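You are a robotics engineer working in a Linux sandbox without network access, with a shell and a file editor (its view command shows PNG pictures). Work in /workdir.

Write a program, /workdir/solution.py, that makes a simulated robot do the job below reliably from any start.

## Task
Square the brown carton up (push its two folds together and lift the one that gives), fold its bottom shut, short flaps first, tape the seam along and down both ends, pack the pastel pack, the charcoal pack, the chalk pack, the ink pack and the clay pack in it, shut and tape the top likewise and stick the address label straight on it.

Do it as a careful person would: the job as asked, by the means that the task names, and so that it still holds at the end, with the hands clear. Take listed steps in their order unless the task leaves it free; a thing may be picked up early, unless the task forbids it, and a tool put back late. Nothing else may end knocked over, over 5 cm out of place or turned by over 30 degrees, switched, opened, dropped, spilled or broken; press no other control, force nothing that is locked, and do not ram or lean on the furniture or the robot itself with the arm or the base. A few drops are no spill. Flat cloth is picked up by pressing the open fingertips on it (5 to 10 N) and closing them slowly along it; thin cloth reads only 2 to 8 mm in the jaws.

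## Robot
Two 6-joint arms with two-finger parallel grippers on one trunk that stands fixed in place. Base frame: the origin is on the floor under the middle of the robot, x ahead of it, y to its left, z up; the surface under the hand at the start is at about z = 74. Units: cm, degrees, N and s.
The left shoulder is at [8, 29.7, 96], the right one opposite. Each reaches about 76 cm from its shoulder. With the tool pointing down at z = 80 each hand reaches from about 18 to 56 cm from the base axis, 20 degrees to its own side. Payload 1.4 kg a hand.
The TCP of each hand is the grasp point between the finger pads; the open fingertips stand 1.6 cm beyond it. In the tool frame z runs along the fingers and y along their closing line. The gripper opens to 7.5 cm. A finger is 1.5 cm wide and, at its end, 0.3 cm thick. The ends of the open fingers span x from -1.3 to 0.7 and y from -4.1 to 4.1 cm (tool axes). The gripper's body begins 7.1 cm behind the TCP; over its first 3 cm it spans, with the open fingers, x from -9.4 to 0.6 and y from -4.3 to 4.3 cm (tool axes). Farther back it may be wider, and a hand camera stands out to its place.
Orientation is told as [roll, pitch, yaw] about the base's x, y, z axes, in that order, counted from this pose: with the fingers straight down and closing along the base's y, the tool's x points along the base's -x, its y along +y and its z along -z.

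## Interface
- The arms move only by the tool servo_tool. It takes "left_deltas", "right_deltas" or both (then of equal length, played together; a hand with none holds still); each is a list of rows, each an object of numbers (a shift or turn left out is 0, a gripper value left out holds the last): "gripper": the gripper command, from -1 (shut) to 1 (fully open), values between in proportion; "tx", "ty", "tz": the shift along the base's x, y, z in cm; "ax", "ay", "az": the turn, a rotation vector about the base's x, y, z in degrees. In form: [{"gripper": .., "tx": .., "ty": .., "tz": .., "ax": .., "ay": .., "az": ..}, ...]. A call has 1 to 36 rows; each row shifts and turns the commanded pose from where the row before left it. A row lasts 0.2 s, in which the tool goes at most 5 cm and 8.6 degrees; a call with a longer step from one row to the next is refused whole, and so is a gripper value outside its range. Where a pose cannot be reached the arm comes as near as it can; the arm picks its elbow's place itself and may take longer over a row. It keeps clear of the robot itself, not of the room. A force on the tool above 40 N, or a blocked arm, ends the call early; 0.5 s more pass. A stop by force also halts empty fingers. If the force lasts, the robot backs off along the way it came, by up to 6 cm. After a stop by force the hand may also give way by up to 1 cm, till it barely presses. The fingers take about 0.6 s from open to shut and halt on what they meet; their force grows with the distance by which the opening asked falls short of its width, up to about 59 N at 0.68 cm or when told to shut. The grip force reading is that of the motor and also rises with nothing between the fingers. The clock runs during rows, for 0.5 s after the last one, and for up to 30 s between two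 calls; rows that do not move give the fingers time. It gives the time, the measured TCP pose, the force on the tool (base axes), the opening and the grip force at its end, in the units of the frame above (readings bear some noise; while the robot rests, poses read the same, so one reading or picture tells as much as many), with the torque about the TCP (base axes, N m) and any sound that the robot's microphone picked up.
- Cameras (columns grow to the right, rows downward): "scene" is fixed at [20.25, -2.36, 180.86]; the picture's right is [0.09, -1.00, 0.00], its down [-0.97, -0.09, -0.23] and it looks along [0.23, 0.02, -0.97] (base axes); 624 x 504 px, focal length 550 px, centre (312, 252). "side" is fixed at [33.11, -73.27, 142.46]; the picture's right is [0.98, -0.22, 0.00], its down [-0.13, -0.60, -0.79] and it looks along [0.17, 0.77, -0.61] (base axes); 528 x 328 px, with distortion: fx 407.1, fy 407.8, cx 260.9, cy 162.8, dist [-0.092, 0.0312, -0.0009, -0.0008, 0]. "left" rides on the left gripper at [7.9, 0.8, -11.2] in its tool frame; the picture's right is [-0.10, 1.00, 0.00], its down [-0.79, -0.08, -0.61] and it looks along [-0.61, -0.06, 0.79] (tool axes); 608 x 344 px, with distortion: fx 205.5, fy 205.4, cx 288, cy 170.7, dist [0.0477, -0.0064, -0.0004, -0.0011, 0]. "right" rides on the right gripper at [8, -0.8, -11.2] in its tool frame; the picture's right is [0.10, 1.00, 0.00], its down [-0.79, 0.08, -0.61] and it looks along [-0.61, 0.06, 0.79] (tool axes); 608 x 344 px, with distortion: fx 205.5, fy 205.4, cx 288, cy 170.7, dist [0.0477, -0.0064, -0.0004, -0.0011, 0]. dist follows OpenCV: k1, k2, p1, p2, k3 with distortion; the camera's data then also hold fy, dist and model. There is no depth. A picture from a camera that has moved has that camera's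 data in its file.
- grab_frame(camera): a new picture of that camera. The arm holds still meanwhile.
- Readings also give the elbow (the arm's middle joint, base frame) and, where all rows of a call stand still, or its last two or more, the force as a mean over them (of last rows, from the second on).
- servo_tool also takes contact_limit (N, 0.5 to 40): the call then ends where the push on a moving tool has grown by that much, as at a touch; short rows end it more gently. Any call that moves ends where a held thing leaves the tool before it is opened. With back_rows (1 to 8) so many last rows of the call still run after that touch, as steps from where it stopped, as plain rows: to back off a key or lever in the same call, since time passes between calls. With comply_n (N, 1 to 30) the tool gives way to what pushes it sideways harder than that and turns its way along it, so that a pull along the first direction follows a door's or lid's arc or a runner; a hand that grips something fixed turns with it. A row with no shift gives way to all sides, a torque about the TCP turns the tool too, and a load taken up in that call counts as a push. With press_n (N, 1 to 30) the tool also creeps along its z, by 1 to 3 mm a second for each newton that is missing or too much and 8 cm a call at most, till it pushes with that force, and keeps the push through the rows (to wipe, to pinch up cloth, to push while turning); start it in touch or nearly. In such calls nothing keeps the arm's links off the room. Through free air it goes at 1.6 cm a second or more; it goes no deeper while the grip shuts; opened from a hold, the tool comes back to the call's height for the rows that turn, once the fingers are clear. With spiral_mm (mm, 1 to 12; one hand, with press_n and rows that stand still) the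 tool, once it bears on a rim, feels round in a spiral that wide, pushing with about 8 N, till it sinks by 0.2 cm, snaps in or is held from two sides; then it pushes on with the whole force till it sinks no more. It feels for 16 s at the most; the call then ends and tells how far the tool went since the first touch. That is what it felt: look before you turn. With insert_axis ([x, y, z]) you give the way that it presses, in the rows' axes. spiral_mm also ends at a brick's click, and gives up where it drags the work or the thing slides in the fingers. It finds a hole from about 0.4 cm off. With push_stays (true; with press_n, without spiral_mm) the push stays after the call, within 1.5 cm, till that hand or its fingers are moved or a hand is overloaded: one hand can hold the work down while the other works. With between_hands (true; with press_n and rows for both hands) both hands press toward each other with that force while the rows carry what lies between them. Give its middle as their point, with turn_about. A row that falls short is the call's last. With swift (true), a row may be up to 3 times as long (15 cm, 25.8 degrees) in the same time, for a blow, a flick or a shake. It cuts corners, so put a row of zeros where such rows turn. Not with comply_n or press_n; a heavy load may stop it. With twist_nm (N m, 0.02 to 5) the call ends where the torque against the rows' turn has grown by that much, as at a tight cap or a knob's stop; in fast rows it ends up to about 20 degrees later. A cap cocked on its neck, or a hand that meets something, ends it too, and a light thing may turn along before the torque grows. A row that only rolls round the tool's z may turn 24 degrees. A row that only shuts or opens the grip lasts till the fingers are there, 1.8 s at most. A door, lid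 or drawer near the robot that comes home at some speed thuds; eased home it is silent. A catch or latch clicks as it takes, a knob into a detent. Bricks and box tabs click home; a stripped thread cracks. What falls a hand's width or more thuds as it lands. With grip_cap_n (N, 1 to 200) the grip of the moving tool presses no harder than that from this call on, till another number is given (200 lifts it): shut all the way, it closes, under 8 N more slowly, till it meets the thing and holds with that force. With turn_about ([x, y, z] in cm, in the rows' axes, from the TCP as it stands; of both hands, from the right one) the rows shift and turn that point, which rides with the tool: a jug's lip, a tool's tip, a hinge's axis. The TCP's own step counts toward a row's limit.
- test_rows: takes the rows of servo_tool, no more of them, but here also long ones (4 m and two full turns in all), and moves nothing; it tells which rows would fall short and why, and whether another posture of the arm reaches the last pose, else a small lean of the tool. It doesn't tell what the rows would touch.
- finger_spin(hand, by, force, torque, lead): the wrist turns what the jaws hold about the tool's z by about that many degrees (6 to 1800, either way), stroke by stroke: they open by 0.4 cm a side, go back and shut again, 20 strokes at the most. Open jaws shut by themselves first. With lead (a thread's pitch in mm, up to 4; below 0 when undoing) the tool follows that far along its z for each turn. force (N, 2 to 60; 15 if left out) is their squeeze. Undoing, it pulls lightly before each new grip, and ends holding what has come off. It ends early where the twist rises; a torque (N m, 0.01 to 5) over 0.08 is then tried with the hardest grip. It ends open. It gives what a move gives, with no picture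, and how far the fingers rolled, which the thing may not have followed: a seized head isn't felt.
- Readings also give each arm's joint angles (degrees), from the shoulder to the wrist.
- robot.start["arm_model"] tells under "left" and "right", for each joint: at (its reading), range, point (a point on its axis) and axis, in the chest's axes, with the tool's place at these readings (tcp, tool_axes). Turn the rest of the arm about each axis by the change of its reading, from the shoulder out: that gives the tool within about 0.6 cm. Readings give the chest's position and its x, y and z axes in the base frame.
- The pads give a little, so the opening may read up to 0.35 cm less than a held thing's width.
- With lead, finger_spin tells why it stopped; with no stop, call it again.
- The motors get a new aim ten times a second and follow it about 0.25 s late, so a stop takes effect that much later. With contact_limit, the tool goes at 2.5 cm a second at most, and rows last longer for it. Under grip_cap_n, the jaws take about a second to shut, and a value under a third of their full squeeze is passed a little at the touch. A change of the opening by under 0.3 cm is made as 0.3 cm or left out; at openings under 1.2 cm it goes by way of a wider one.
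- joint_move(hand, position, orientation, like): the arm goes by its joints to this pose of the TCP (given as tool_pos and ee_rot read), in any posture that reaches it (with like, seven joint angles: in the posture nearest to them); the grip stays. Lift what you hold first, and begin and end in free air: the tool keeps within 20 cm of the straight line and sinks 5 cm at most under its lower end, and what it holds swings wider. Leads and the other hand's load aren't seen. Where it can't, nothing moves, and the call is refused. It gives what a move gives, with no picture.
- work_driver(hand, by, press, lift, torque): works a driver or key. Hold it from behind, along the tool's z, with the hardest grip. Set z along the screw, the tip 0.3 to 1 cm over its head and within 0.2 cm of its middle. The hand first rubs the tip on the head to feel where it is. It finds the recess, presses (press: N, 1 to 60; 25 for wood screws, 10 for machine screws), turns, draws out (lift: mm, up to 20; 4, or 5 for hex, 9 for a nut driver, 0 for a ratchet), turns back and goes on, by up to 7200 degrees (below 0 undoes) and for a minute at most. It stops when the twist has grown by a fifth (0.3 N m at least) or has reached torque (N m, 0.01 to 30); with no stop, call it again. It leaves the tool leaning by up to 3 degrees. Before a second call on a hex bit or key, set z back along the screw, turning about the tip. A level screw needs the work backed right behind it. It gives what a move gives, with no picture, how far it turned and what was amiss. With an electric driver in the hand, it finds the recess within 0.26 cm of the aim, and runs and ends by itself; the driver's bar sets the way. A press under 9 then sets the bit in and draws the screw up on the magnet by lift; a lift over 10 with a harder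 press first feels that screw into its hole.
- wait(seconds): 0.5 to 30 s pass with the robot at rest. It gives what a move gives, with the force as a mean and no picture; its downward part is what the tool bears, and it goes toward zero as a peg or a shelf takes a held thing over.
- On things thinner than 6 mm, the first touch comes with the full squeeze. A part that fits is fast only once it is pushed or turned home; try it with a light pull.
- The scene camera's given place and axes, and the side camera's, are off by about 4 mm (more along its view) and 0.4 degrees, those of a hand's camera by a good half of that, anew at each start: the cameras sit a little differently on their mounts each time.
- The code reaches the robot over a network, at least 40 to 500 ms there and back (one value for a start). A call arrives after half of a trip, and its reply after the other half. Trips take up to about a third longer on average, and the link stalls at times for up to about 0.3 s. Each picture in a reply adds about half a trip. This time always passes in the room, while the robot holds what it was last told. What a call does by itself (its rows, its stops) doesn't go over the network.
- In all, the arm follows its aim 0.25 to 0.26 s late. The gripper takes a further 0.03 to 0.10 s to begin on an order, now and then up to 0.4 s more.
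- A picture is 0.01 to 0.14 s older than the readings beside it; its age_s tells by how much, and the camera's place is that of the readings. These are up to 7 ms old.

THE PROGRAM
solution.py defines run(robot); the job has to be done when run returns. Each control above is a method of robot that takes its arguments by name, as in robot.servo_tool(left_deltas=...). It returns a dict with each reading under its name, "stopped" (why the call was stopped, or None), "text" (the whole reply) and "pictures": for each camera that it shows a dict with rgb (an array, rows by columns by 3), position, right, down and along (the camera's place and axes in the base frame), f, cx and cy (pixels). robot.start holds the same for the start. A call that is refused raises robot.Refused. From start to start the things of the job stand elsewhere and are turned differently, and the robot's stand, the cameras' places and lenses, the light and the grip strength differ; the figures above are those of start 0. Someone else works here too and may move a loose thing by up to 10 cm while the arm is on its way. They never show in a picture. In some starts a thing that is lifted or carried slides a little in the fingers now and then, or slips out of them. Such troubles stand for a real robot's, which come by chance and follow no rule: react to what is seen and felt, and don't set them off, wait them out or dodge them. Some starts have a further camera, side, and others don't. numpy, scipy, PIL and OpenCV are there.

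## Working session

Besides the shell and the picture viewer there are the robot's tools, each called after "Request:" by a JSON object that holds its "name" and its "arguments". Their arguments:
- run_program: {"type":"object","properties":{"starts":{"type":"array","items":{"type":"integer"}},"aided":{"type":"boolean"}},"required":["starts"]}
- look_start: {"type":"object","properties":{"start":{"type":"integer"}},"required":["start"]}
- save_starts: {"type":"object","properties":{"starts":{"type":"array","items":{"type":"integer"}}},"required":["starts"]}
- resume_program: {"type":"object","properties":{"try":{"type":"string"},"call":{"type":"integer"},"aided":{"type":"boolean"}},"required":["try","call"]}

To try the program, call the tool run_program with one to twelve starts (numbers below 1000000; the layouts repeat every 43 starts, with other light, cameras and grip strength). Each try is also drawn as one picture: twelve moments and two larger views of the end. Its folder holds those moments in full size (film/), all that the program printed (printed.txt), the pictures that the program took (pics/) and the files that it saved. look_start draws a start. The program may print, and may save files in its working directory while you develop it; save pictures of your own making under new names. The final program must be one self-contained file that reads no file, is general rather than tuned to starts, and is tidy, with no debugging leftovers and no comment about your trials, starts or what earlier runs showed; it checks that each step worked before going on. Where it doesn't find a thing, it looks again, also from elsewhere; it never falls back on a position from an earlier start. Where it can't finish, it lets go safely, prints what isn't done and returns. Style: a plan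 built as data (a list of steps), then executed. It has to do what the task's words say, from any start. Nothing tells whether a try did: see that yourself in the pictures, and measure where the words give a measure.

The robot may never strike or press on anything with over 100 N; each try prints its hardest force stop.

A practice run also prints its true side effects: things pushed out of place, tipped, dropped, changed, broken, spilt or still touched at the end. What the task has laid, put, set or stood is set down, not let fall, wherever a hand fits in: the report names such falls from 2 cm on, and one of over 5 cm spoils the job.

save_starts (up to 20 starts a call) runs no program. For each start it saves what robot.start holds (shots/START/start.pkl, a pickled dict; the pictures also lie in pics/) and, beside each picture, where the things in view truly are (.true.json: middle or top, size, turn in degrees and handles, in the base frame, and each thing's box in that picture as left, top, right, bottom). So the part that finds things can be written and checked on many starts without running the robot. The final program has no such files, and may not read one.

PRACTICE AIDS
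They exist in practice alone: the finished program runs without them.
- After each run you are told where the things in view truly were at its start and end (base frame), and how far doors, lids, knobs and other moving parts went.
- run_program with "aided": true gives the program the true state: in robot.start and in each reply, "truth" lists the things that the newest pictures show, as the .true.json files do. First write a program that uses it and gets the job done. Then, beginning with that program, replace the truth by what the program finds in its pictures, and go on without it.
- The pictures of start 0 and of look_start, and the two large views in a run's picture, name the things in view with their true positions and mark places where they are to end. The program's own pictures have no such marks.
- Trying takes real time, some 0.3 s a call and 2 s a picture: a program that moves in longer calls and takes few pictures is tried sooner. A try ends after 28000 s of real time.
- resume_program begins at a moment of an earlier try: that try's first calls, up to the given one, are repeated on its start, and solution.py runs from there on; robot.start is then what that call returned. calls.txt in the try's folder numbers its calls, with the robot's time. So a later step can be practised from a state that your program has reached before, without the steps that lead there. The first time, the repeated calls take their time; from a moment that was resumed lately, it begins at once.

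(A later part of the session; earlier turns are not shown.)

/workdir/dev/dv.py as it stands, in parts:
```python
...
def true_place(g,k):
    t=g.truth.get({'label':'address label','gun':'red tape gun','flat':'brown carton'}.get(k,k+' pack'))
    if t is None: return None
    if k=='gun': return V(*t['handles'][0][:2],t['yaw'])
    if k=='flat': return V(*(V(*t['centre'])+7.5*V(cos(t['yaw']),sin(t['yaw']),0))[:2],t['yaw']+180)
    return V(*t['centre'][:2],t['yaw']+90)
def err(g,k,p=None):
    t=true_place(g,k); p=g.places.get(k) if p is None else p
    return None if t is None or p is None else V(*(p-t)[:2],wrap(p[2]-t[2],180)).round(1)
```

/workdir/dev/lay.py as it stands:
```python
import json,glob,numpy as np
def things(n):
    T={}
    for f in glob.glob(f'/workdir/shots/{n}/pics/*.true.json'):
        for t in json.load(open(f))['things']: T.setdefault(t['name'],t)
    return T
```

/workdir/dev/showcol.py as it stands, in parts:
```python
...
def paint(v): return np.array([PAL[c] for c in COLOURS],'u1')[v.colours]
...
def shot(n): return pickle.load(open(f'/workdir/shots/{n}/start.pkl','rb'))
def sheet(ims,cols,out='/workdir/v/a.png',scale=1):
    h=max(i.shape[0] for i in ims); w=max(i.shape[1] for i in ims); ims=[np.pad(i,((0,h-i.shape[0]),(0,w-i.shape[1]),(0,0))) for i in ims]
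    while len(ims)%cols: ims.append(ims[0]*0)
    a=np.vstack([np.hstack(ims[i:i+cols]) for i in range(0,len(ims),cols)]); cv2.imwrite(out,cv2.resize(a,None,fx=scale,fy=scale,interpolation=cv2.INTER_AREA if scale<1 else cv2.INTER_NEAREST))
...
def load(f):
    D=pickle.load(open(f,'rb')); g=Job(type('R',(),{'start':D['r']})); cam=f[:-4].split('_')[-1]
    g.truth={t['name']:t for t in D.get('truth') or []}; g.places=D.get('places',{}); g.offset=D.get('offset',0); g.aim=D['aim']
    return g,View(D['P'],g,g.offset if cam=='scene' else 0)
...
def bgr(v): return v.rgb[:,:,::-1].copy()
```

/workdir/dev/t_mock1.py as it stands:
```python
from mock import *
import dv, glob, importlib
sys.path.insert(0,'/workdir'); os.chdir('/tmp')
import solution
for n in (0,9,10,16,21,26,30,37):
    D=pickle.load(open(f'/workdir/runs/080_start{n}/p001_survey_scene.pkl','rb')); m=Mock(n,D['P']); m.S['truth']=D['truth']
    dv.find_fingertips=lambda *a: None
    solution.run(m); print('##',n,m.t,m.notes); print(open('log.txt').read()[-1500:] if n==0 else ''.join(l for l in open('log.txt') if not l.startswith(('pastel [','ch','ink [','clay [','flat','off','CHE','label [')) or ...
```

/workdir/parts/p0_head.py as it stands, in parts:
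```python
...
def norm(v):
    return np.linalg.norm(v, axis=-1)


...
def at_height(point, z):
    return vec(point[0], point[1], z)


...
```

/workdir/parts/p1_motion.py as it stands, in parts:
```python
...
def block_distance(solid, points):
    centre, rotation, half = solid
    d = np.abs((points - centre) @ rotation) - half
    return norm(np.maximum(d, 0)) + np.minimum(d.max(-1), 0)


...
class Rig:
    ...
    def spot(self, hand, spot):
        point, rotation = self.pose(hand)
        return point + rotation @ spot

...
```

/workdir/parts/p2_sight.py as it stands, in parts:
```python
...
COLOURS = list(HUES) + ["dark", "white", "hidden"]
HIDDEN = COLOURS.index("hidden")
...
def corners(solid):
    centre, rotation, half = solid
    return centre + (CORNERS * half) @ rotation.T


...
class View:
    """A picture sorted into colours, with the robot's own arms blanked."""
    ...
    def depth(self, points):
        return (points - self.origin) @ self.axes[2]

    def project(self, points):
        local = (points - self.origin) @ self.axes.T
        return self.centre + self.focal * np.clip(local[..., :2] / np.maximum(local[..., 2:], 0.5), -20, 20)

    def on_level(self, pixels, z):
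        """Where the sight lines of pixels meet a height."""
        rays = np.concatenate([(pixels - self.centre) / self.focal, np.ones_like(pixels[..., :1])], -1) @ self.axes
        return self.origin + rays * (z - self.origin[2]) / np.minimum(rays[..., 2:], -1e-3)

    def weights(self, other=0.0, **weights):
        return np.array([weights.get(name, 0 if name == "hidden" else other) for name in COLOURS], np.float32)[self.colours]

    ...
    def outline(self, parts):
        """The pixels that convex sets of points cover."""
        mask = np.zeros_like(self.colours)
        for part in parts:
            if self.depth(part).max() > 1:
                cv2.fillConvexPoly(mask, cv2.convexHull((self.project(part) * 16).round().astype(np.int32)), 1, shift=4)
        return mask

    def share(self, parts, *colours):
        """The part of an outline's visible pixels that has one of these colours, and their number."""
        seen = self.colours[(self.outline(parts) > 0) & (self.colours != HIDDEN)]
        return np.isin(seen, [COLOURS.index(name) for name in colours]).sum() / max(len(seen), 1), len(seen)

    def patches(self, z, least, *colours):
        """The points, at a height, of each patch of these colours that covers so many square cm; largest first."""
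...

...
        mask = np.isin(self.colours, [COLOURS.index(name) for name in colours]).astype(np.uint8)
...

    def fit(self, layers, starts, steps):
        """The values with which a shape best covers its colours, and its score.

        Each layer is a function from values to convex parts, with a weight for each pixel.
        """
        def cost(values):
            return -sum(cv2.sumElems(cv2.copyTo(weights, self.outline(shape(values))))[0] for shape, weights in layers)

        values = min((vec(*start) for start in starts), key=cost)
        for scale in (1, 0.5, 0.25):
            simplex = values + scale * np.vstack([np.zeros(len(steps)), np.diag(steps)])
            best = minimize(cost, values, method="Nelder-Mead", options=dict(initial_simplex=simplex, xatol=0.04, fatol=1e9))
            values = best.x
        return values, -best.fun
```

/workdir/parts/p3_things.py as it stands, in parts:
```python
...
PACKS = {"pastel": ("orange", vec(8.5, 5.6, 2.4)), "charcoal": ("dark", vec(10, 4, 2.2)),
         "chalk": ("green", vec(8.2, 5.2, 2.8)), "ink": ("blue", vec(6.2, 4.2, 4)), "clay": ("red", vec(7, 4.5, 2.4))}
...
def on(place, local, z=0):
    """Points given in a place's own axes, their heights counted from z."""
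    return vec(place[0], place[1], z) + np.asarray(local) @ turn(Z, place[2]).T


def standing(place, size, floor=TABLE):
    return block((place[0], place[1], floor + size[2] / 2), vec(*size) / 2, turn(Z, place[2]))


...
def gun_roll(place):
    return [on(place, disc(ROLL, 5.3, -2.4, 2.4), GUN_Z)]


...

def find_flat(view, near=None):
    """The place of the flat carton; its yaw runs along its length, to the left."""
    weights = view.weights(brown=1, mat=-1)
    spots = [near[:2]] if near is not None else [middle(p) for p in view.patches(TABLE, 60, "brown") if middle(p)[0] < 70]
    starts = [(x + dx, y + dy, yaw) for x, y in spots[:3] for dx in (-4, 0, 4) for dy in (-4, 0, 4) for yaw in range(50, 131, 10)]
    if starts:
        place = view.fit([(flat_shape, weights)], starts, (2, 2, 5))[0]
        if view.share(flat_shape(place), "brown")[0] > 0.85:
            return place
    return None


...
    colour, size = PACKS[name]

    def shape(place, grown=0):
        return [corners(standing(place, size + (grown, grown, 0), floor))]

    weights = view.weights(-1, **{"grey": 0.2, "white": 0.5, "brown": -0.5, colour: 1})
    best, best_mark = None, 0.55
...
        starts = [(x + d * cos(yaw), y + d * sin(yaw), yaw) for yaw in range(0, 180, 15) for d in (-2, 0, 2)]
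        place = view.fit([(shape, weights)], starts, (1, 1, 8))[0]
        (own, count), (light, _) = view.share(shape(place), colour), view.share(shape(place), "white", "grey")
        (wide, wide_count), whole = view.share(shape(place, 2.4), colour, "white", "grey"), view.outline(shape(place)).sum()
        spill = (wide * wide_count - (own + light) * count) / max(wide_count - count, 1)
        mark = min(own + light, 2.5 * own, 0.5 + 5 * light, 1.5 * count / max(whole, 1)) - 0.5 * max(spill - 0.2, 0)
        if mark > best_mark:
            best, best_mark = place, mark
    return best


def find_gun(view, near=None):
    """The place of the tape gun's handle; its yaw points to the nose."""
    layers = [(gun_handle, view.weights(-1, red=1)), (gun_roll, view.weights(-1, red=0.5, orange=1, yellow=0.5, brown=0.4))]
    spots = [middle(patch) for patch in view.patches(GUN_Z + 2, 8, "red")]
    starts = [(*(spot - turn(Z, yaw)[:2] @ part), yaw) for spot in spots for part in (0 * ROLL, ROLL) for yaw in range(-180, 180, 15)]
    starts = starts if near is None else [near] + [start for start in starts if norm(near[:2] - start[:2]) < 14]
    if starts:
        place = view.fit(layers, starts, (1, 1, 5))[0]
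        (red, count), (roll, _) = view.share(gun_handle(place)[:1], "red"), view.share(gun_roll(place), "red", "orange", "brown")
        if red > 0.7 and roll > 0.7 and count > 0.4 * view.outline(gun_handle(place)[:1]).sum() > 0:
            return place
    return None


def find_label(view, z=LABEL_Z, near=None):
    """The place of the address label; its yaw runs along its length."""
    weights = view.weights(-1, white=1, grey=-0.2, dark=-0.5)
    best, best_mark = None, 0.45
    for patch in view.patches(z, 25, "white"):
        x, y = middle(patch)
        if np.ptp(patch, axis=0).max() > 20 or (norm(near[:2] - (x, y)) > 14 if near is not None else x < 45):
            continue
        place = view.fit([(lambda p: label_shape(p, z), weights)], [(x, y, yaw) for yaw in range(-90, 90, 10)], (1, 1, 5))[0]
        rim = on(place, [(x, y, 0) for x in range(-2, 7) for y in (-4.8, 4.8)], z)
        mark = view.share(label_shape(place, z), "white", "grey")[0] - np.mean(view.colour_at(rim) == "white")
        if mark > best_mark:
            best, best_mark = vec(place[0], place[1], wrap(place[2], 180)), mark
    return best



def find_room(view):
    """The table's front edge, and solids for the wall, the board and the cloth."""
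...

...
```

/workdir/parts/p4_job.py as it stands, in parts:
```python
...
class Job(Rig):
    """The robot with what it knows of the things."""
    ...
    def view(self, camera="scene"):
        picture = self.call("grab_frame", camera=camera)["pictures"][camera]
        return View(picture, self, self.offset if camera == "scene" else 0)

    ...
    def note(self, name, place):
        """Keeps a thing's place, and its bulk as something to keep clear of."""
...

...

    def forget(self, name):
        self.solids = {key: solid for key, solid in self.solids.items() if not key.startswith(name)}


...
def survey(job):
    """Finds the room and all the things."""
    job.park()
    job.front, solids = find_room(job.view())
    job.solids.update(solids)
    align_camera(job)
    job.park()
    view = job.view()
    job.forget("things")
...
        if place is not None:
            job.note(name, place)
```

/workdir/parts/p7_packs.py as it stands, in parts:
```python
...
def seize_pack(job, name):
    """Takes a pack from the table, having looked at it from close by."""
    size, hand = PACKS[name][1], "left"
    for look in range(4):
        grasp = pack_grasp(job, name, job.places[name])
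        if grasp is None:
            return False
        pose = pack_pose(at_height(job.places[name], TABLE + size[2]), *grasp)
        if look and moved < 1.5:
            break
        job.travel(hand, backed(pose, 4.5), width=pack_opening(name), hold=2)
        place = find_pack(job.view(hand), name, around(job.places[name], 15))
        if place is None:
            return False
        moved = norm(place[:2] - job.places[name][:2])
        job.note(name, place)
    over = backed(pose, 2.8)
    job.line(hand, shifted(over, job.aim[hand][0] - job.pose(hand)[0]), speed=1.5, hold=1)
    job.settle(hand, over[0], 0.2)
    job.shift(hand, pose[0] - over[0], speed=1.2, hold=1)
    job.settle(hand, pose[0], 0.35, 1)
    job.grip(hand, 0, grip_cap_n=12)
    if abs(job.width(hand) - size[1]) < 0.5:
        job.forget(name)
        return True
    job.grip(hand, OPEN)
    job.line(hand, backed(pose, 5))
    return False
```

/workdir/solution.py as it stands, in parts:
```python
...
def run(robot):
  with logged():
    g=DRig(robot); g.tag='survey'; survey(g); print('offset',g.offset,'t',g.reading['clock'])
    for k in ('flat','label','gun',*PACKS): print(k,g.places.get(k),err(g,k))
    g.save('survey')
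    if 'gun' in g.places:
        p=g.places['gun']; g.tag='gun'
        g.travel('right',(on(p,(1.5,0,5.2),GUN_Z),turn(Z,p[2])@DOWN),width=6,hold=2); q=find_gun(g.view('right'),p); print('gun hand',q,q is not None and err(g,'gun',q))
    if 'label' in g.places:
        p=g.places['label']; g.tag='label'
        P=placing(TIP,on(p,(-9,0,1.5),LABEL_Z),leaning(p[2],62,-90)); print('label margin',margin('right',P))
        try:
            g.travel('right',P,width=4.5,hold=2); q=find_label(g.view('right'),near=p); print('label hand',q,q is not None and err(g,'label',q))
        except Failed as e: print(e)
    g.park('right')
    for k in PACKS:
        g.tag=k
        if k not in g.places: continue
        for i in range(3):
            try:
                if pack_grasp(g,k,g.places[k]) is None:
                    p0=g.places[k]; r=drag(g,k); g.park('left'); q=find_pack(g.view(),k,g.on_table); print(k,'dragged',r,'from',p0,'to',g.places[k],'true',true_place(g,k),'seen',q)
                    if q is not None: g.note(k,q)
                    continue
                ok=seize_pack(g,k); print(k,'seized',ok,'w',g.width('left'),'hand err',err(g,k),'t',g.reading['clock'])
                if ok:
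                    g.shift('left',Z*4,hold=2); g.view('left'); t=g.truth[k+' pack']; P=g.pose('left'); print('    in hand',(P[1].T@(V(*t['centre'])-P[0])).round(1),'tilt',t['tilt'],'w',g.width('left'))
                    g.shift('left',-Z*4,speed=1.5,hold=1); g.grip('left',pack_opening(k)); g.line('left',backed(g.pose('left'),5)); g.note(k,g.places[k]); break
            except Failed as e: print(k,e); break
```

View /workdir/v/a.png

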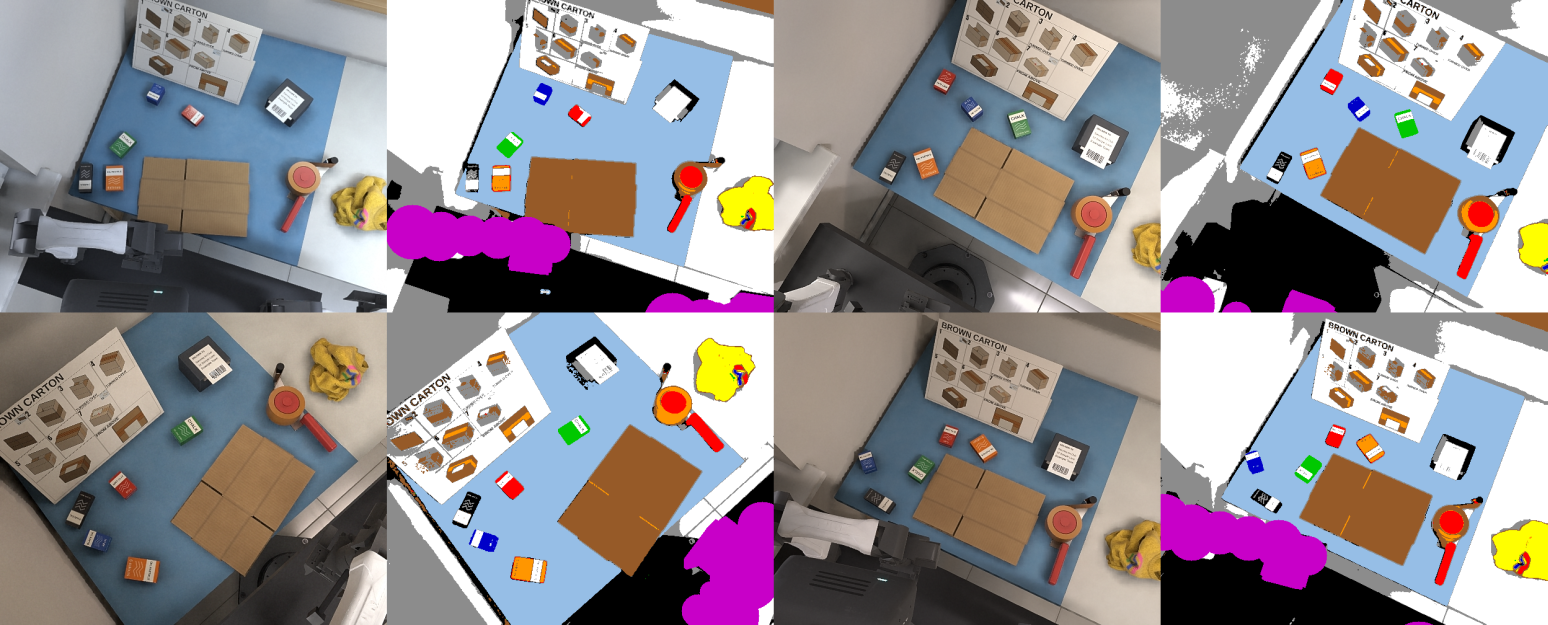

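```bash
cd /workdir && python3 - <<'E'
p='parts/p2_sight.py'; s=open(p).read()
s=s.replace('''    def fit(self, layers''','''    def spots(self, z, apart, *colours):
        """The thickest spots of these colours, at a height and so far apart."""
        mask = np.isin(self.colours, [COLOURS.index(name) for name in colours]).astype(np.uint8)
        thickness = cv2.distanceTransform(cv2.morphologyEx(mask, cv2.MORPH_CLOSE, np.ones((2, 2))), cv2.DIST_L2, 5)
        rows, columns = np.nonzero((thickness >= cv2.dilate(thickness, np.ones((7, 7)))) & (thickness > 1.5))
        points = self.on_level(np.stack([columns, rows], -1).astype(float), z)
        sizes, found = thickness[rows, columns] * self.depth(points) / self.focal[0], []
        for i in np.argsort(-sizes):
            if 0.45 < sizes[i] < 5 and all(norm(points[i, :2] - other) > apart for other in found):
                found.append(points[i, :2])
        return found

    def fit(self, layers''')
open(p,'w').write(s)
p='parts/p3_things.py'; s=open(p).read()
a=s.index('def on_mat'); b=s.index('def find_flat'); s=s[:a]+s[b:]
s=s.replace('''def find_pack(view, name, floor=TABLE, near=None, within=15):
    """The place of a pack that lies flat at a height."""''','''def find_pack(view, name, likely, floor=TABLE):
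    """The place of a pack that lies flat at a height, at a spot that is likely."""''')
a=s.index('    for patch in view.patches(floor + size[2], 2.5, colour):'); b=s.index('        starts = [(x + d * cos(yaw)')
s=s[:a]+'''    for x, y in [spot for spot in view.spots(floor + size[2], 4, colour) if likely(spot)][:8]:
'''+s[b:]
s=s.replace('''view.weights(-1, red=0.5, orange=1, yellow=0.5, brown=0))]''','''view.weights(-1, red=0.5, orange=1, yellow=0.5, brown=0.4))]''').replace('''view.share(gun_roll(place), "red", "orange")''','''view.share(gun_roll(place), "red", "orange", "brown")''')
s+='''

def around(place, distance):
    return lambda spot: norm(spot - place[:2]) < distance
'''
open(p,'w').write(s)
p='parts/p4_job.py'; s=open(p).read()
s=s.replace('''    def forget(self''','''    def on_table(self, spot):
        """Whether a pack could lie here."""
        others = [solid for name, solid in self.solids.items() if name.startswith(("wall", "board", "feeder", "gun"))]
        return self.front < spot[0] < self.front + 55 and -25 < spot[1] < 55 and all(
            block_distance(solid, at_height(spot, TABLE + 2)) > 0.8 for solid in others)

    def forget(self''')
a=s.index('    found = {"flat"'); 
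s=s[:a]+'''    finders = {"flat": find_flat, "label": find_label, "gun": find_gun}
    for name in (*finders, *PACKS):
        place = finders[name](view) if name in finders else find_pack(view, name, job.on_table)
        if place is not None:
            job.note(name, place)
'''
open(p,'w').write(s)
p='parts/p7_packs.py'; s=open(p).read()
s=s.replace("find_pack(job.view(hand), name, near=job.places[name])","find_pack(job.view(hand), name, around(job.places[name], 15))")
open(p,'w').write(s)
p='solution.py'; s=open(p).read()
s=s.replace("find_pack(g.view(),k)","find_pack(g.view(),k,g.on_table)")
open(p,'w').write(s)
E
cat > dev/t_find.py <<'E'
from showcol import *
from lay import things
import glob
def check(tag,g,v):
    g.front,so=find_room(v); g.solids.update(so); t=time.time(); bad={}
    for k in ('flat','label','gun',*PACKS):
        p={'flat':find_flat,'label':find_label,'gun':find_gun}[k](v) if k not in PACKS else find_pack(v,k,g.on_table)
        if p is not None: g.note(k,p)
        e=err(g,k)
        if p is None: bad[k]=None
        elif e is not None and (norm(e[:2])>1.8 or abs(e[2])>6): bad[k]=e
    print(tag,bad,'%.1fs'%(time.time()-t))
if __name__=='__main__':
    for f in sorted(glob.glob('/workdir/runs/080*/p001_survey_scene.pkl')): check(f[14:26],*load(f))
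    if len(sys.argv)>1:
      for n in range(40):
        S=shot(n); g=Job(type('R',(),{'start':S})); g.truth=things(n); check(n,g,View(S['pictures']['scene'],g))
E
cd dev && python3 t_find.py 1 | sed 's/array//g; s/None/-/g' | cut -c1-170
```

```text
080_start0/p {} 0.9s
080_start10/ {} 1.0s
080_start16/ {'charcoal': ([ 38.4, -56.6, -86.7])} 0.8s
080_start21/ {} 0.8s
080_start26/ {} 0.7s
080_start30/ {} 1.0s
080_start37/ {} 0.9s
080_start9/p {'charcoal': -} 0.9s
0 {'charcoal': ([ 36.2, -60.8,  69.6]), 'chalk': -} 0.8s
1 {'pastel': -, 'charcoal': -, 'ink': -, 'clay': -} 0.6s
2 {'flat': ([-1. ,  5.1, -0.6]), 'gun': -, 'pastel': -, 'charcoal': -, 'clay': -} 0.5s
3 {'gun': -, 'chalk': -} 0.7s
4 {} 0.9s
5 {'charcoal': ([30.9,  6.8,  1.9]), 'chalk': -} 0.9s
6 {'pastel': -, 'charcoal': ([ 26.5, -58.1, -47.1])} 0.8s
7 {'flat': ([-0.4, -4.1, -0.6]), 'gun': -, 'pastel': -, 'charcoal': ([ 22.7, -48.1,  -7.5]), 'clay': -} 0.7s
8 {'gun': -, 'ink': -} 0.7s
9 {'pastel': ([-0.1,  0.5,  7. ]), 'charcoal': -} 0.9s
10 {} 0.9s
11 {'gun': -, 'pastel': -, 'chalk': -} 0.7s
12 {} 1.0s
13 {'label': ([ 53.3,  23. , -14.4])} 1.0s
14 {'gun': -, 'charcoal': -, 'chalk': -} 0.6s
15 {'gun': -, 'pastel': -, 'charcoal': ([-3. ,  7.2, 59.8])} 0.9s
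16 {'charcoal': -} 0.7s
17 {'pastel': -, 'charcoal': -} 1.0s
18 {'gun': -, 'charcoal': ([ 43. , -59.6,  78. ]), 'chalk': -, 'ink': -} 0.8s
19 {'gun': -, 'ink': -, 'clay': -} 0.6s
20 {'ink': ([-0.6,  0.4, 22.2])} 0.7s
21 {'gun': -, 'pastel': ([  6.2, -60.9,   9.5])} 1.0s
22 {} 0.8s
23 {'pastel': -, 'charcoal': -} 0.9s
24 {} 1.1s
25 {'flat': -, 'charcoal': -} 1.0s
26 {} 0.9s
27 {'gun': -, 'charcoal': ([ 25.7, -49.6,  21.8]), 'ink': -, 'clay': ([  1.9,  -1.1, -87. ])} 0.7s
28 {'charcoal': ([ 43.8, -63.4, -32.7])} 1.1s
29 {'charcoal': -, 'ink': -} 1.0s
30 {'ink': -} 0.8s
31 {'pastel': -, 'charcoal': ([ 45. , -67.3,  51.2]), 'ink': ([ 1.6,  1.8, 87.6])} 0.9s
32 {'charcoal': ([ 41.2, -55.5,  65.4]), 'ink': -} 0.6s
33 {'gun': ([ 0.2, -1.8,  5.9]), 'ink': -} 0.7s
34 {'gun': -} 0.9s
35 {'pastel': -, 'charcoal': ([ 39.4, -57.8, -86.5]), 'ink': -} 0.8s
36 {'gun': -, 'chalk': ([ 1.2, -1.6, 74.1]), 'ink': -} 1.0s
37 {'charcoal': -, 'ink': -} 0.7s
38 {} 1.0s
39 {'pastel': -, 'charcoal': ([  3.4, -36. ,  13.2])} 0.8s
```

```bash
cd /workdir/dev && python3 - <<'E'
from showcol import *
from lay import things
ims=[]
def crop(g,v,k='charcoal'):
    p=true_place(g,k); c=v.project(at_height(p,76)).astype(int); a,b=bgr(v),paint(v)
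    for im in(a,b):
        im=np.pad(im,((50,50),(50,50),(0,0)))[c[1]+10:c[1]+90,c[0]+10:c[0]+90]; ims.append(im)
    size=PACKS[k][1]; sh=lambda p,gr=0:[corners(standing(p,size+(gr,gr,0)))]
    W=v.weights(-1, **{"grey": 0.2, "white": 0.5, "brown": -0.5, 'dark': 1}); q=v.fit([(sh,W)],[p],(1,1,8))[0]
    print((q-p).round(1),[round(v.share(sh(q),c)[0],2) for c in('dark','grey','white','mat')],[round(v.share(sh(q,2.4),c)[0],2) for c in('dark','grey','white','mat')],[s.round() for s in v.spots(76.2,4,'dark') if norm(s-p[:2])<7])
for n in (9,16,37,0): crop(*load(f'/workdir/runs/080_start{n}/p001_survey_scene.pkl'))
for n in (5,14,17,25,29,23,15,32):
    S=shot(n); g=Job(type('R',(),{'start':S})); g.truth=things(n); crop(g,View(S['pictures']['scene'],g))
sheet(ims,8,scale=2.2)
E
```

```text
[-0.4  0.7  2.8] [np.float64(0.3), np.float64(0.3), np.float64(0.29), np.float64(0.11)] [np.float64(0.2), np.float64(0.19), np.float64(0.17), np.float64(0.44)] [array([32., 42.]), array([32., 38.])]
[-0.9  0.5  0.3] [np.float64(0.51), np.float64(0.12), np.float64(0.23), np.float64(0.14)] [np.float64(0.28), np.float64(0.07), np.float64(0.13), np.float64(0.52)] [array([40., 33.]), array([44., 36.]), array([48., 35.])]
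[-0.4  1.4  1.5] [np.float64(0.47), np.float64(0.26), np.float64(0.22), np.float64(0.05)] [np.float64(0.26), np.float64(0.26), np.float64(0.12), np.float64(0.35)] [array([21., 37.]), array([27., 42.]), array([23., 42.])]
[-0.1 -0.2  0.1] [np.float64(0.52), np.float64(0.14), np.float64(0.23), np.float64(0.11)] [np.float64(0.28), np.float64(0.08), np.float64(0.13), np.float64(0.52)] [array([40., 31.]), array([43., 34.])]
[ 0.5 -0.3  1.3] [np.float64(0.23), np.float64(0.33), np.float64(0.42), np.float64(0.02)] [np.float64(0.14), np.float64(0.21), np.float64(0.25), np.float64(0.4)] [array([31., 25.])]
[-0.1  0.8  0.7] [np.float64(0.32), np.float64(0.19), np.float64(0.41), np.float64(0.08)] [np.float64(0.19), np.float64(0.13), np.float64(0.35), np.float64(0.33)] [array([28., 38.])]
[-0.6  0.  -4.4] [np.float64(0.23), np.float64(0.23), np.float64(0.5), np.float64(0.04)] [np.float64(0.12), np.float64(0.13), np.float64(0.26), np.float64(0.48)] [array([29., 34.]), array([28., 38.])]
[ 0.6 -0.6  1.2] [np.float64(0.88), np.float64(0.06), np.float64(0.0), np.float64(0.06)] [np.float64(0.08), np.float64(0.03), np.float64(0.0), np.float64(0.88)] []
[0. 0. 0.] [np.float64(0.0), np.float64(0.0), np.float64(0.0), np.float64(0.0)] [np.float64(0.0), np.float64(0.0), np.float64(0.0), np.float64(1.0)] []
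[ 0.6  0.6 -4.2] [np.float64(0.0), np.float64(1.0), np.float64(0.0), np.float64(0.0)] [np.float64(0.0), np.float64(0.04), np.float64(0.0), np.float64(0.96)] []
[-0.4  2.2 -0.6] [np.float64(0.56), np.float64(0.18), np.float64(0.22), np.float64(0.05)] [np.float64(0.35), np.float64(0.12), np.float64(0.24), np.float64(0.3)] [array([38., 43.]), array([42., 43.]), array([38., 37.]), array([40., 33.])]
[0.6 0.6 0.7] [np.float64(0.73), np.float64(0.18), np.float64(0.02), np.float64(0.07)] [np.float64(0.44), np.float64(0.11), np.float64(0.01), np.float64(0.44)] [array([33., 34.])]
```

View /workdir/v/a.png

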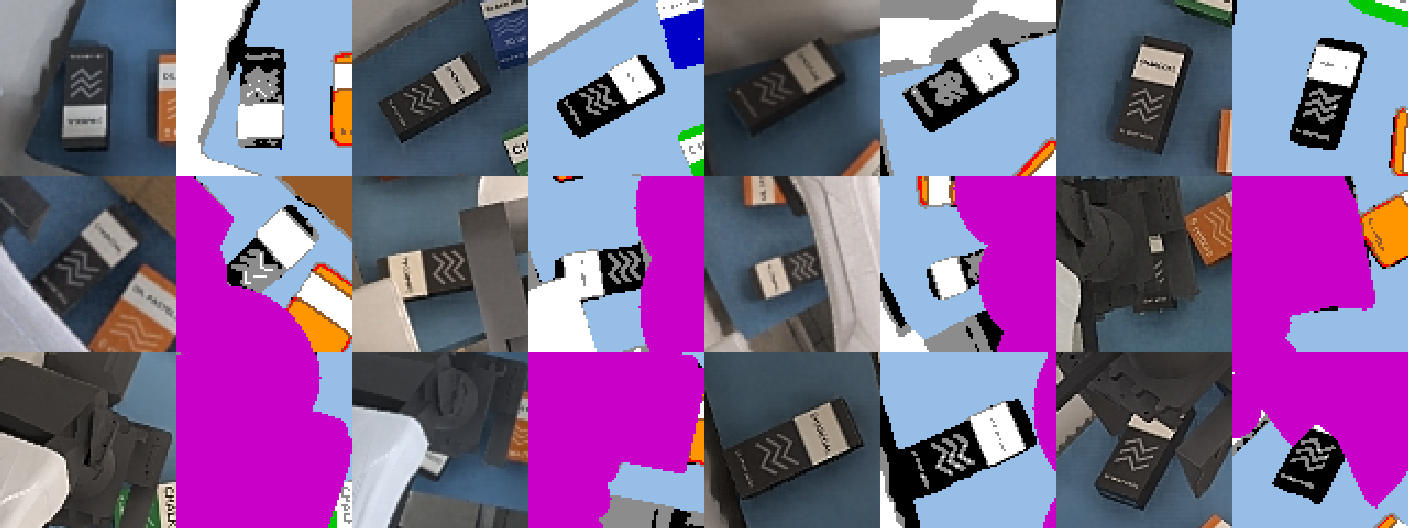

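```bash
cd /workdir && python3 - <<'E'
p='parts/p3_things.py'; s=open(p).read()
a=s.index('def find_pack'); b=s.index('def find_gun')
s=s[:a]+'''def find_pack(view, name, likely, floor=TABLE):
    """The place of a pack that lies flat at a height, at a spot that is likely."""
    colour, size = PACKS[name]

    def shape(place, grown=0):
        return [corners(standing(place, size + (grown, grown, 0), floor))]

    def band(place):
        return [on(place, size * [(x, y, 1) for x in (0.14, 0.42) for y in (-0.46, 0.46)], floor)]

    body = view.weights(-1, **{"grey": 0.3, "white": 0.3, "brown": -0.7, colour: 1})
    layers = [(shape, 1.3 * body), (lambda place: shape(place, 1.6), -0.3 * body), (band, view.weights(white=0.7, **{colour: -0.7}))]
    best, best_mark = None, 0.55
    for x, y in [spot for spot in view.spots(floor + size[2], 4, colour) if likely(spot)][:8]:
        starts = [(x + d * cos(yaw), y + d * sin(yaw), yaw) for yaw in range(0, 360, 20) for d in (0, 1.5, 3)]
        place = view.fit(layers, starts, (1, 1, 8))[0]
        (own, count), (wide, wide_count) = (view.share(shape(place, grown), colour, "white", "grey") for grown in (0, 2.4))
        spill = (wide * wide_count - own * count) / max(wide_count - count, 1)
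        mark = min(own, 3 * view.share(shape(place), colour)[0], 0.2 + view.share(band(place), "white", "grey")[0],
                   1.3 * count / max(view.outline(shape(place)).sum(), 1)) - 0.6 * max(spill - 0.25, 0)
        if mark > best_mark:
            best, best_mark = place, mark
    return best


'''+s[b:]
open(p,'w').write(s)
p='parts/p2_sight.py'; s=open(p).read()
s=s.replace('''    def share(self''','''    def blank(self, *solids):
        self.colours[self.outline([corners(solid) for solid in solids]) > 0] = HIDDEN

    def share(self''')
open(p,'w').write(s)
p='parts/p4_job.py'; s=open(p).read()
a=s.index('    def on_table'); b=s.index('    def forget')
s=s[:a]+'''    def on_table(self, spot):
        return self.front < spot[0] < self.front + 55 and -25 < spot[1] < 55 and all(
            block_distance(self.solids[name], at_height(spot, TABLE + 2)) > -1 for name in ("wall", "board"))

    def seek(self, view, name):
        """Looks for a thing on the table, and notes it. Tells whether it was seen."""
        if name in PACKS:
            view.blank(*[(centre, axes, half + 0.8) for key, (centre, axes, half) in self.solids.items() if key.startswith(("feeder", "gun"))])
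            place = find_pack(view, name, self.on_table)
        else:
            place = {"flat": find_flat, "label": find_label, "gun": find_gun}[name](view)
        if place is not None:
            self.note(name, place)
        return place is not None

'''+s[b:]
a=s.index('    finders = {"flat"')
s=s[:a]+'''    for name in ("flat", "label", "gun", *PACKS):
        job.seek(view, name)
'''
open(p,'w').write(s)
p='dev/t_find.py'; s=open(p).read()
a=s.index("        p={'flat'"); b=s.index("        e=err")
s=s[:a]+"        g.seek(v,k); p=g.places.get(k)\n"+s[b:]
s=s.replace("bad={}","bad={}; g.places={}")
open(p,'w').write(s)
p='parts/p3_things.py'; s=open(p).read()
s=s.replace("if near is not None else x < 45)","if near is not None else not (45 < x < 95 and -45 < y < 5))")
open(p,'w').write(s)
E
cd dev && python3 t_find.py 1 | sed 's/array//g; s/None/-/g' | cut -c1-170 | grep -e '(' -e 080
```

```text
080_start0/p {} 1.6s
080_start10/ {} 1.7s
080_start16/ {} 1.2s
080_start21/ {} 1.7s
080_start26/ {} 1.1s
080_start30/ {} 1.6s
080_start37/ {} 1.4s
080_start9/p {} 1.6s
2 {'flat': ([-1. ,  5.1, -0.6]), 'gun': -, 'pastel': -, 'charcoal': -, 'clay': -} 1.1s
5 {'chalk': -, 'ink': ([  0.6,  -0.5, -55.7])} 1.5s
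6 {'pastel': -, 'charcoal': -, 'ink': ([  0.4,   0.7, -40.9])} 1.4s
7 {'flat': ([-0.4, -4.1, -0.6]), 'gun': -, 'pastel': -, 'charcoal': -, 'clay': -} 1.2s
9 {'charcoal': -, 'chalk': ([-0.2,  0.3, 65.9])} 1.6s
11 {'gun': -, 'pastel': -, 'charcoal': ([  7. ,  14.6, -38.4]), 'chalk': -} 1.3s
15 {'gun': -, 'pastel': -, 'charcoal': ([-2.2,  6.3, 23.8])} 1.5s
20 {'ink': ([-0.8,  0.2, 36.1])} 1.5s
27 {'gun': -, 'ink': -, 'clay': ([ 2.2, -2.5, 41.5])} 0.9s
28 {'charcoal': ([ 10.9,  -9.4, -28.6])} 1.7s
33 {'gun': ([ 0.2, -1.8,  5.9]), 'ink': -} 1.1s
```

```bash
cd /workdir && python3 - <<'E'
p='parts/p2_sight.py'; s=open(p).read()
a=s.index('        values = min((vec(*start)')
s=s[:a]+'''        def refine(values, scale):
            simplex = values + scale * np.vstack([np.zeros(len(steps)), np.diag(steps)])
            return minimize(cost, values, method="Nelder-Mead", options=dict(initial_simplex=simplex, xatol=0.1 * scale, fatol=1e9)).x

        best = min((refine(values, 1) for values in sorted((vec(*start) for start in starts), key=cost)[:4]), key=cost)
        best = refine(refine(best, 0.5), 0.25)
        return best, -cost(best)
'''
open(p,'w').write(s)
E
cd dev && python3 t_find.py 1 | sed 's/array//g; s/None/-/g' | cut -c1-170 | grep -e '(' -e 080; python3 t_mock1.py 2>&1 | grep -e '##' -e Error -e Failed -e 'route right' -e cannot
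```

```text
080_start0/p {} 2.6s
080_start10/ {} 3.0s
080_start16/ {} 2.0s
080_start21/ {} 3.0s
080_start26/ {} 2.0s
080_start30/ {} 2.9s
080_start37/ {} 2.3s
080_start9/p {} 2.7s
11 {'gun': -, 'pastel': -, 'charcoal': ([ -4.7,  14.3, -34.7]), 'chalk': -} 2.4s
15 {'gun': -, 'pastel': -, 'charcoal': ([-0.6,  4.9,  1.5])} 3.1s
18 {'gun': -, 'charcoal': ([ 47.7,   6.3, -67.9]), 'chalk': -, 'ink': -} 2.9s
20 {'ink': ([-0.6,  0.9, 13.1])} 2.6s
28 {'charcoal': ([ 10.9,  -9.4, -28.6])} 3.0s
## 0 210.2 []
## 9 212.8 []
   route right [4] clearance [ 8.5 11.7 13.2 14.2 12.7  9.7  7.1  4.5  1.9  0.1 -0.8]
## 10 256.2 []
   route right [4] clearance [ 8.5 10.1 13.6 14.6 13.5 11.2  9.2  6.7  3.3  0.7 -0.8]
## 16 171.0 []
   route right [4] clearance [ 8.5 11.7 13.2 14.2 12.7  9.7  7.1  4.5  1.9  0.1 -0.8]
## 21 224.8000000000001 []
   route right [4] clearance [ 8.5 11.7 13.2 14.2 12.7  9.7  7.1  4.5  1.9  0.1 -0.8]
## 26 229.79999999999987 []
   route right [4] clearance [ 8.5 10.1 13.6 14.6 13.5 11.2  9.2  6.7  3.3  0.7 -0.8]
## 30 209.6 []
   route right [4] clearance [ 8.5 10.1 13.6 14.6 13.5 11.2  9.2  6.7  3.3  0.7 -0.8]
## 37 215.19999999999996 []
   route right [4] clearance [ 8.5 10.1 13.6 14.6 13.5 11.2  9.2  6.7  3.3  0.7 -0.8]
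```

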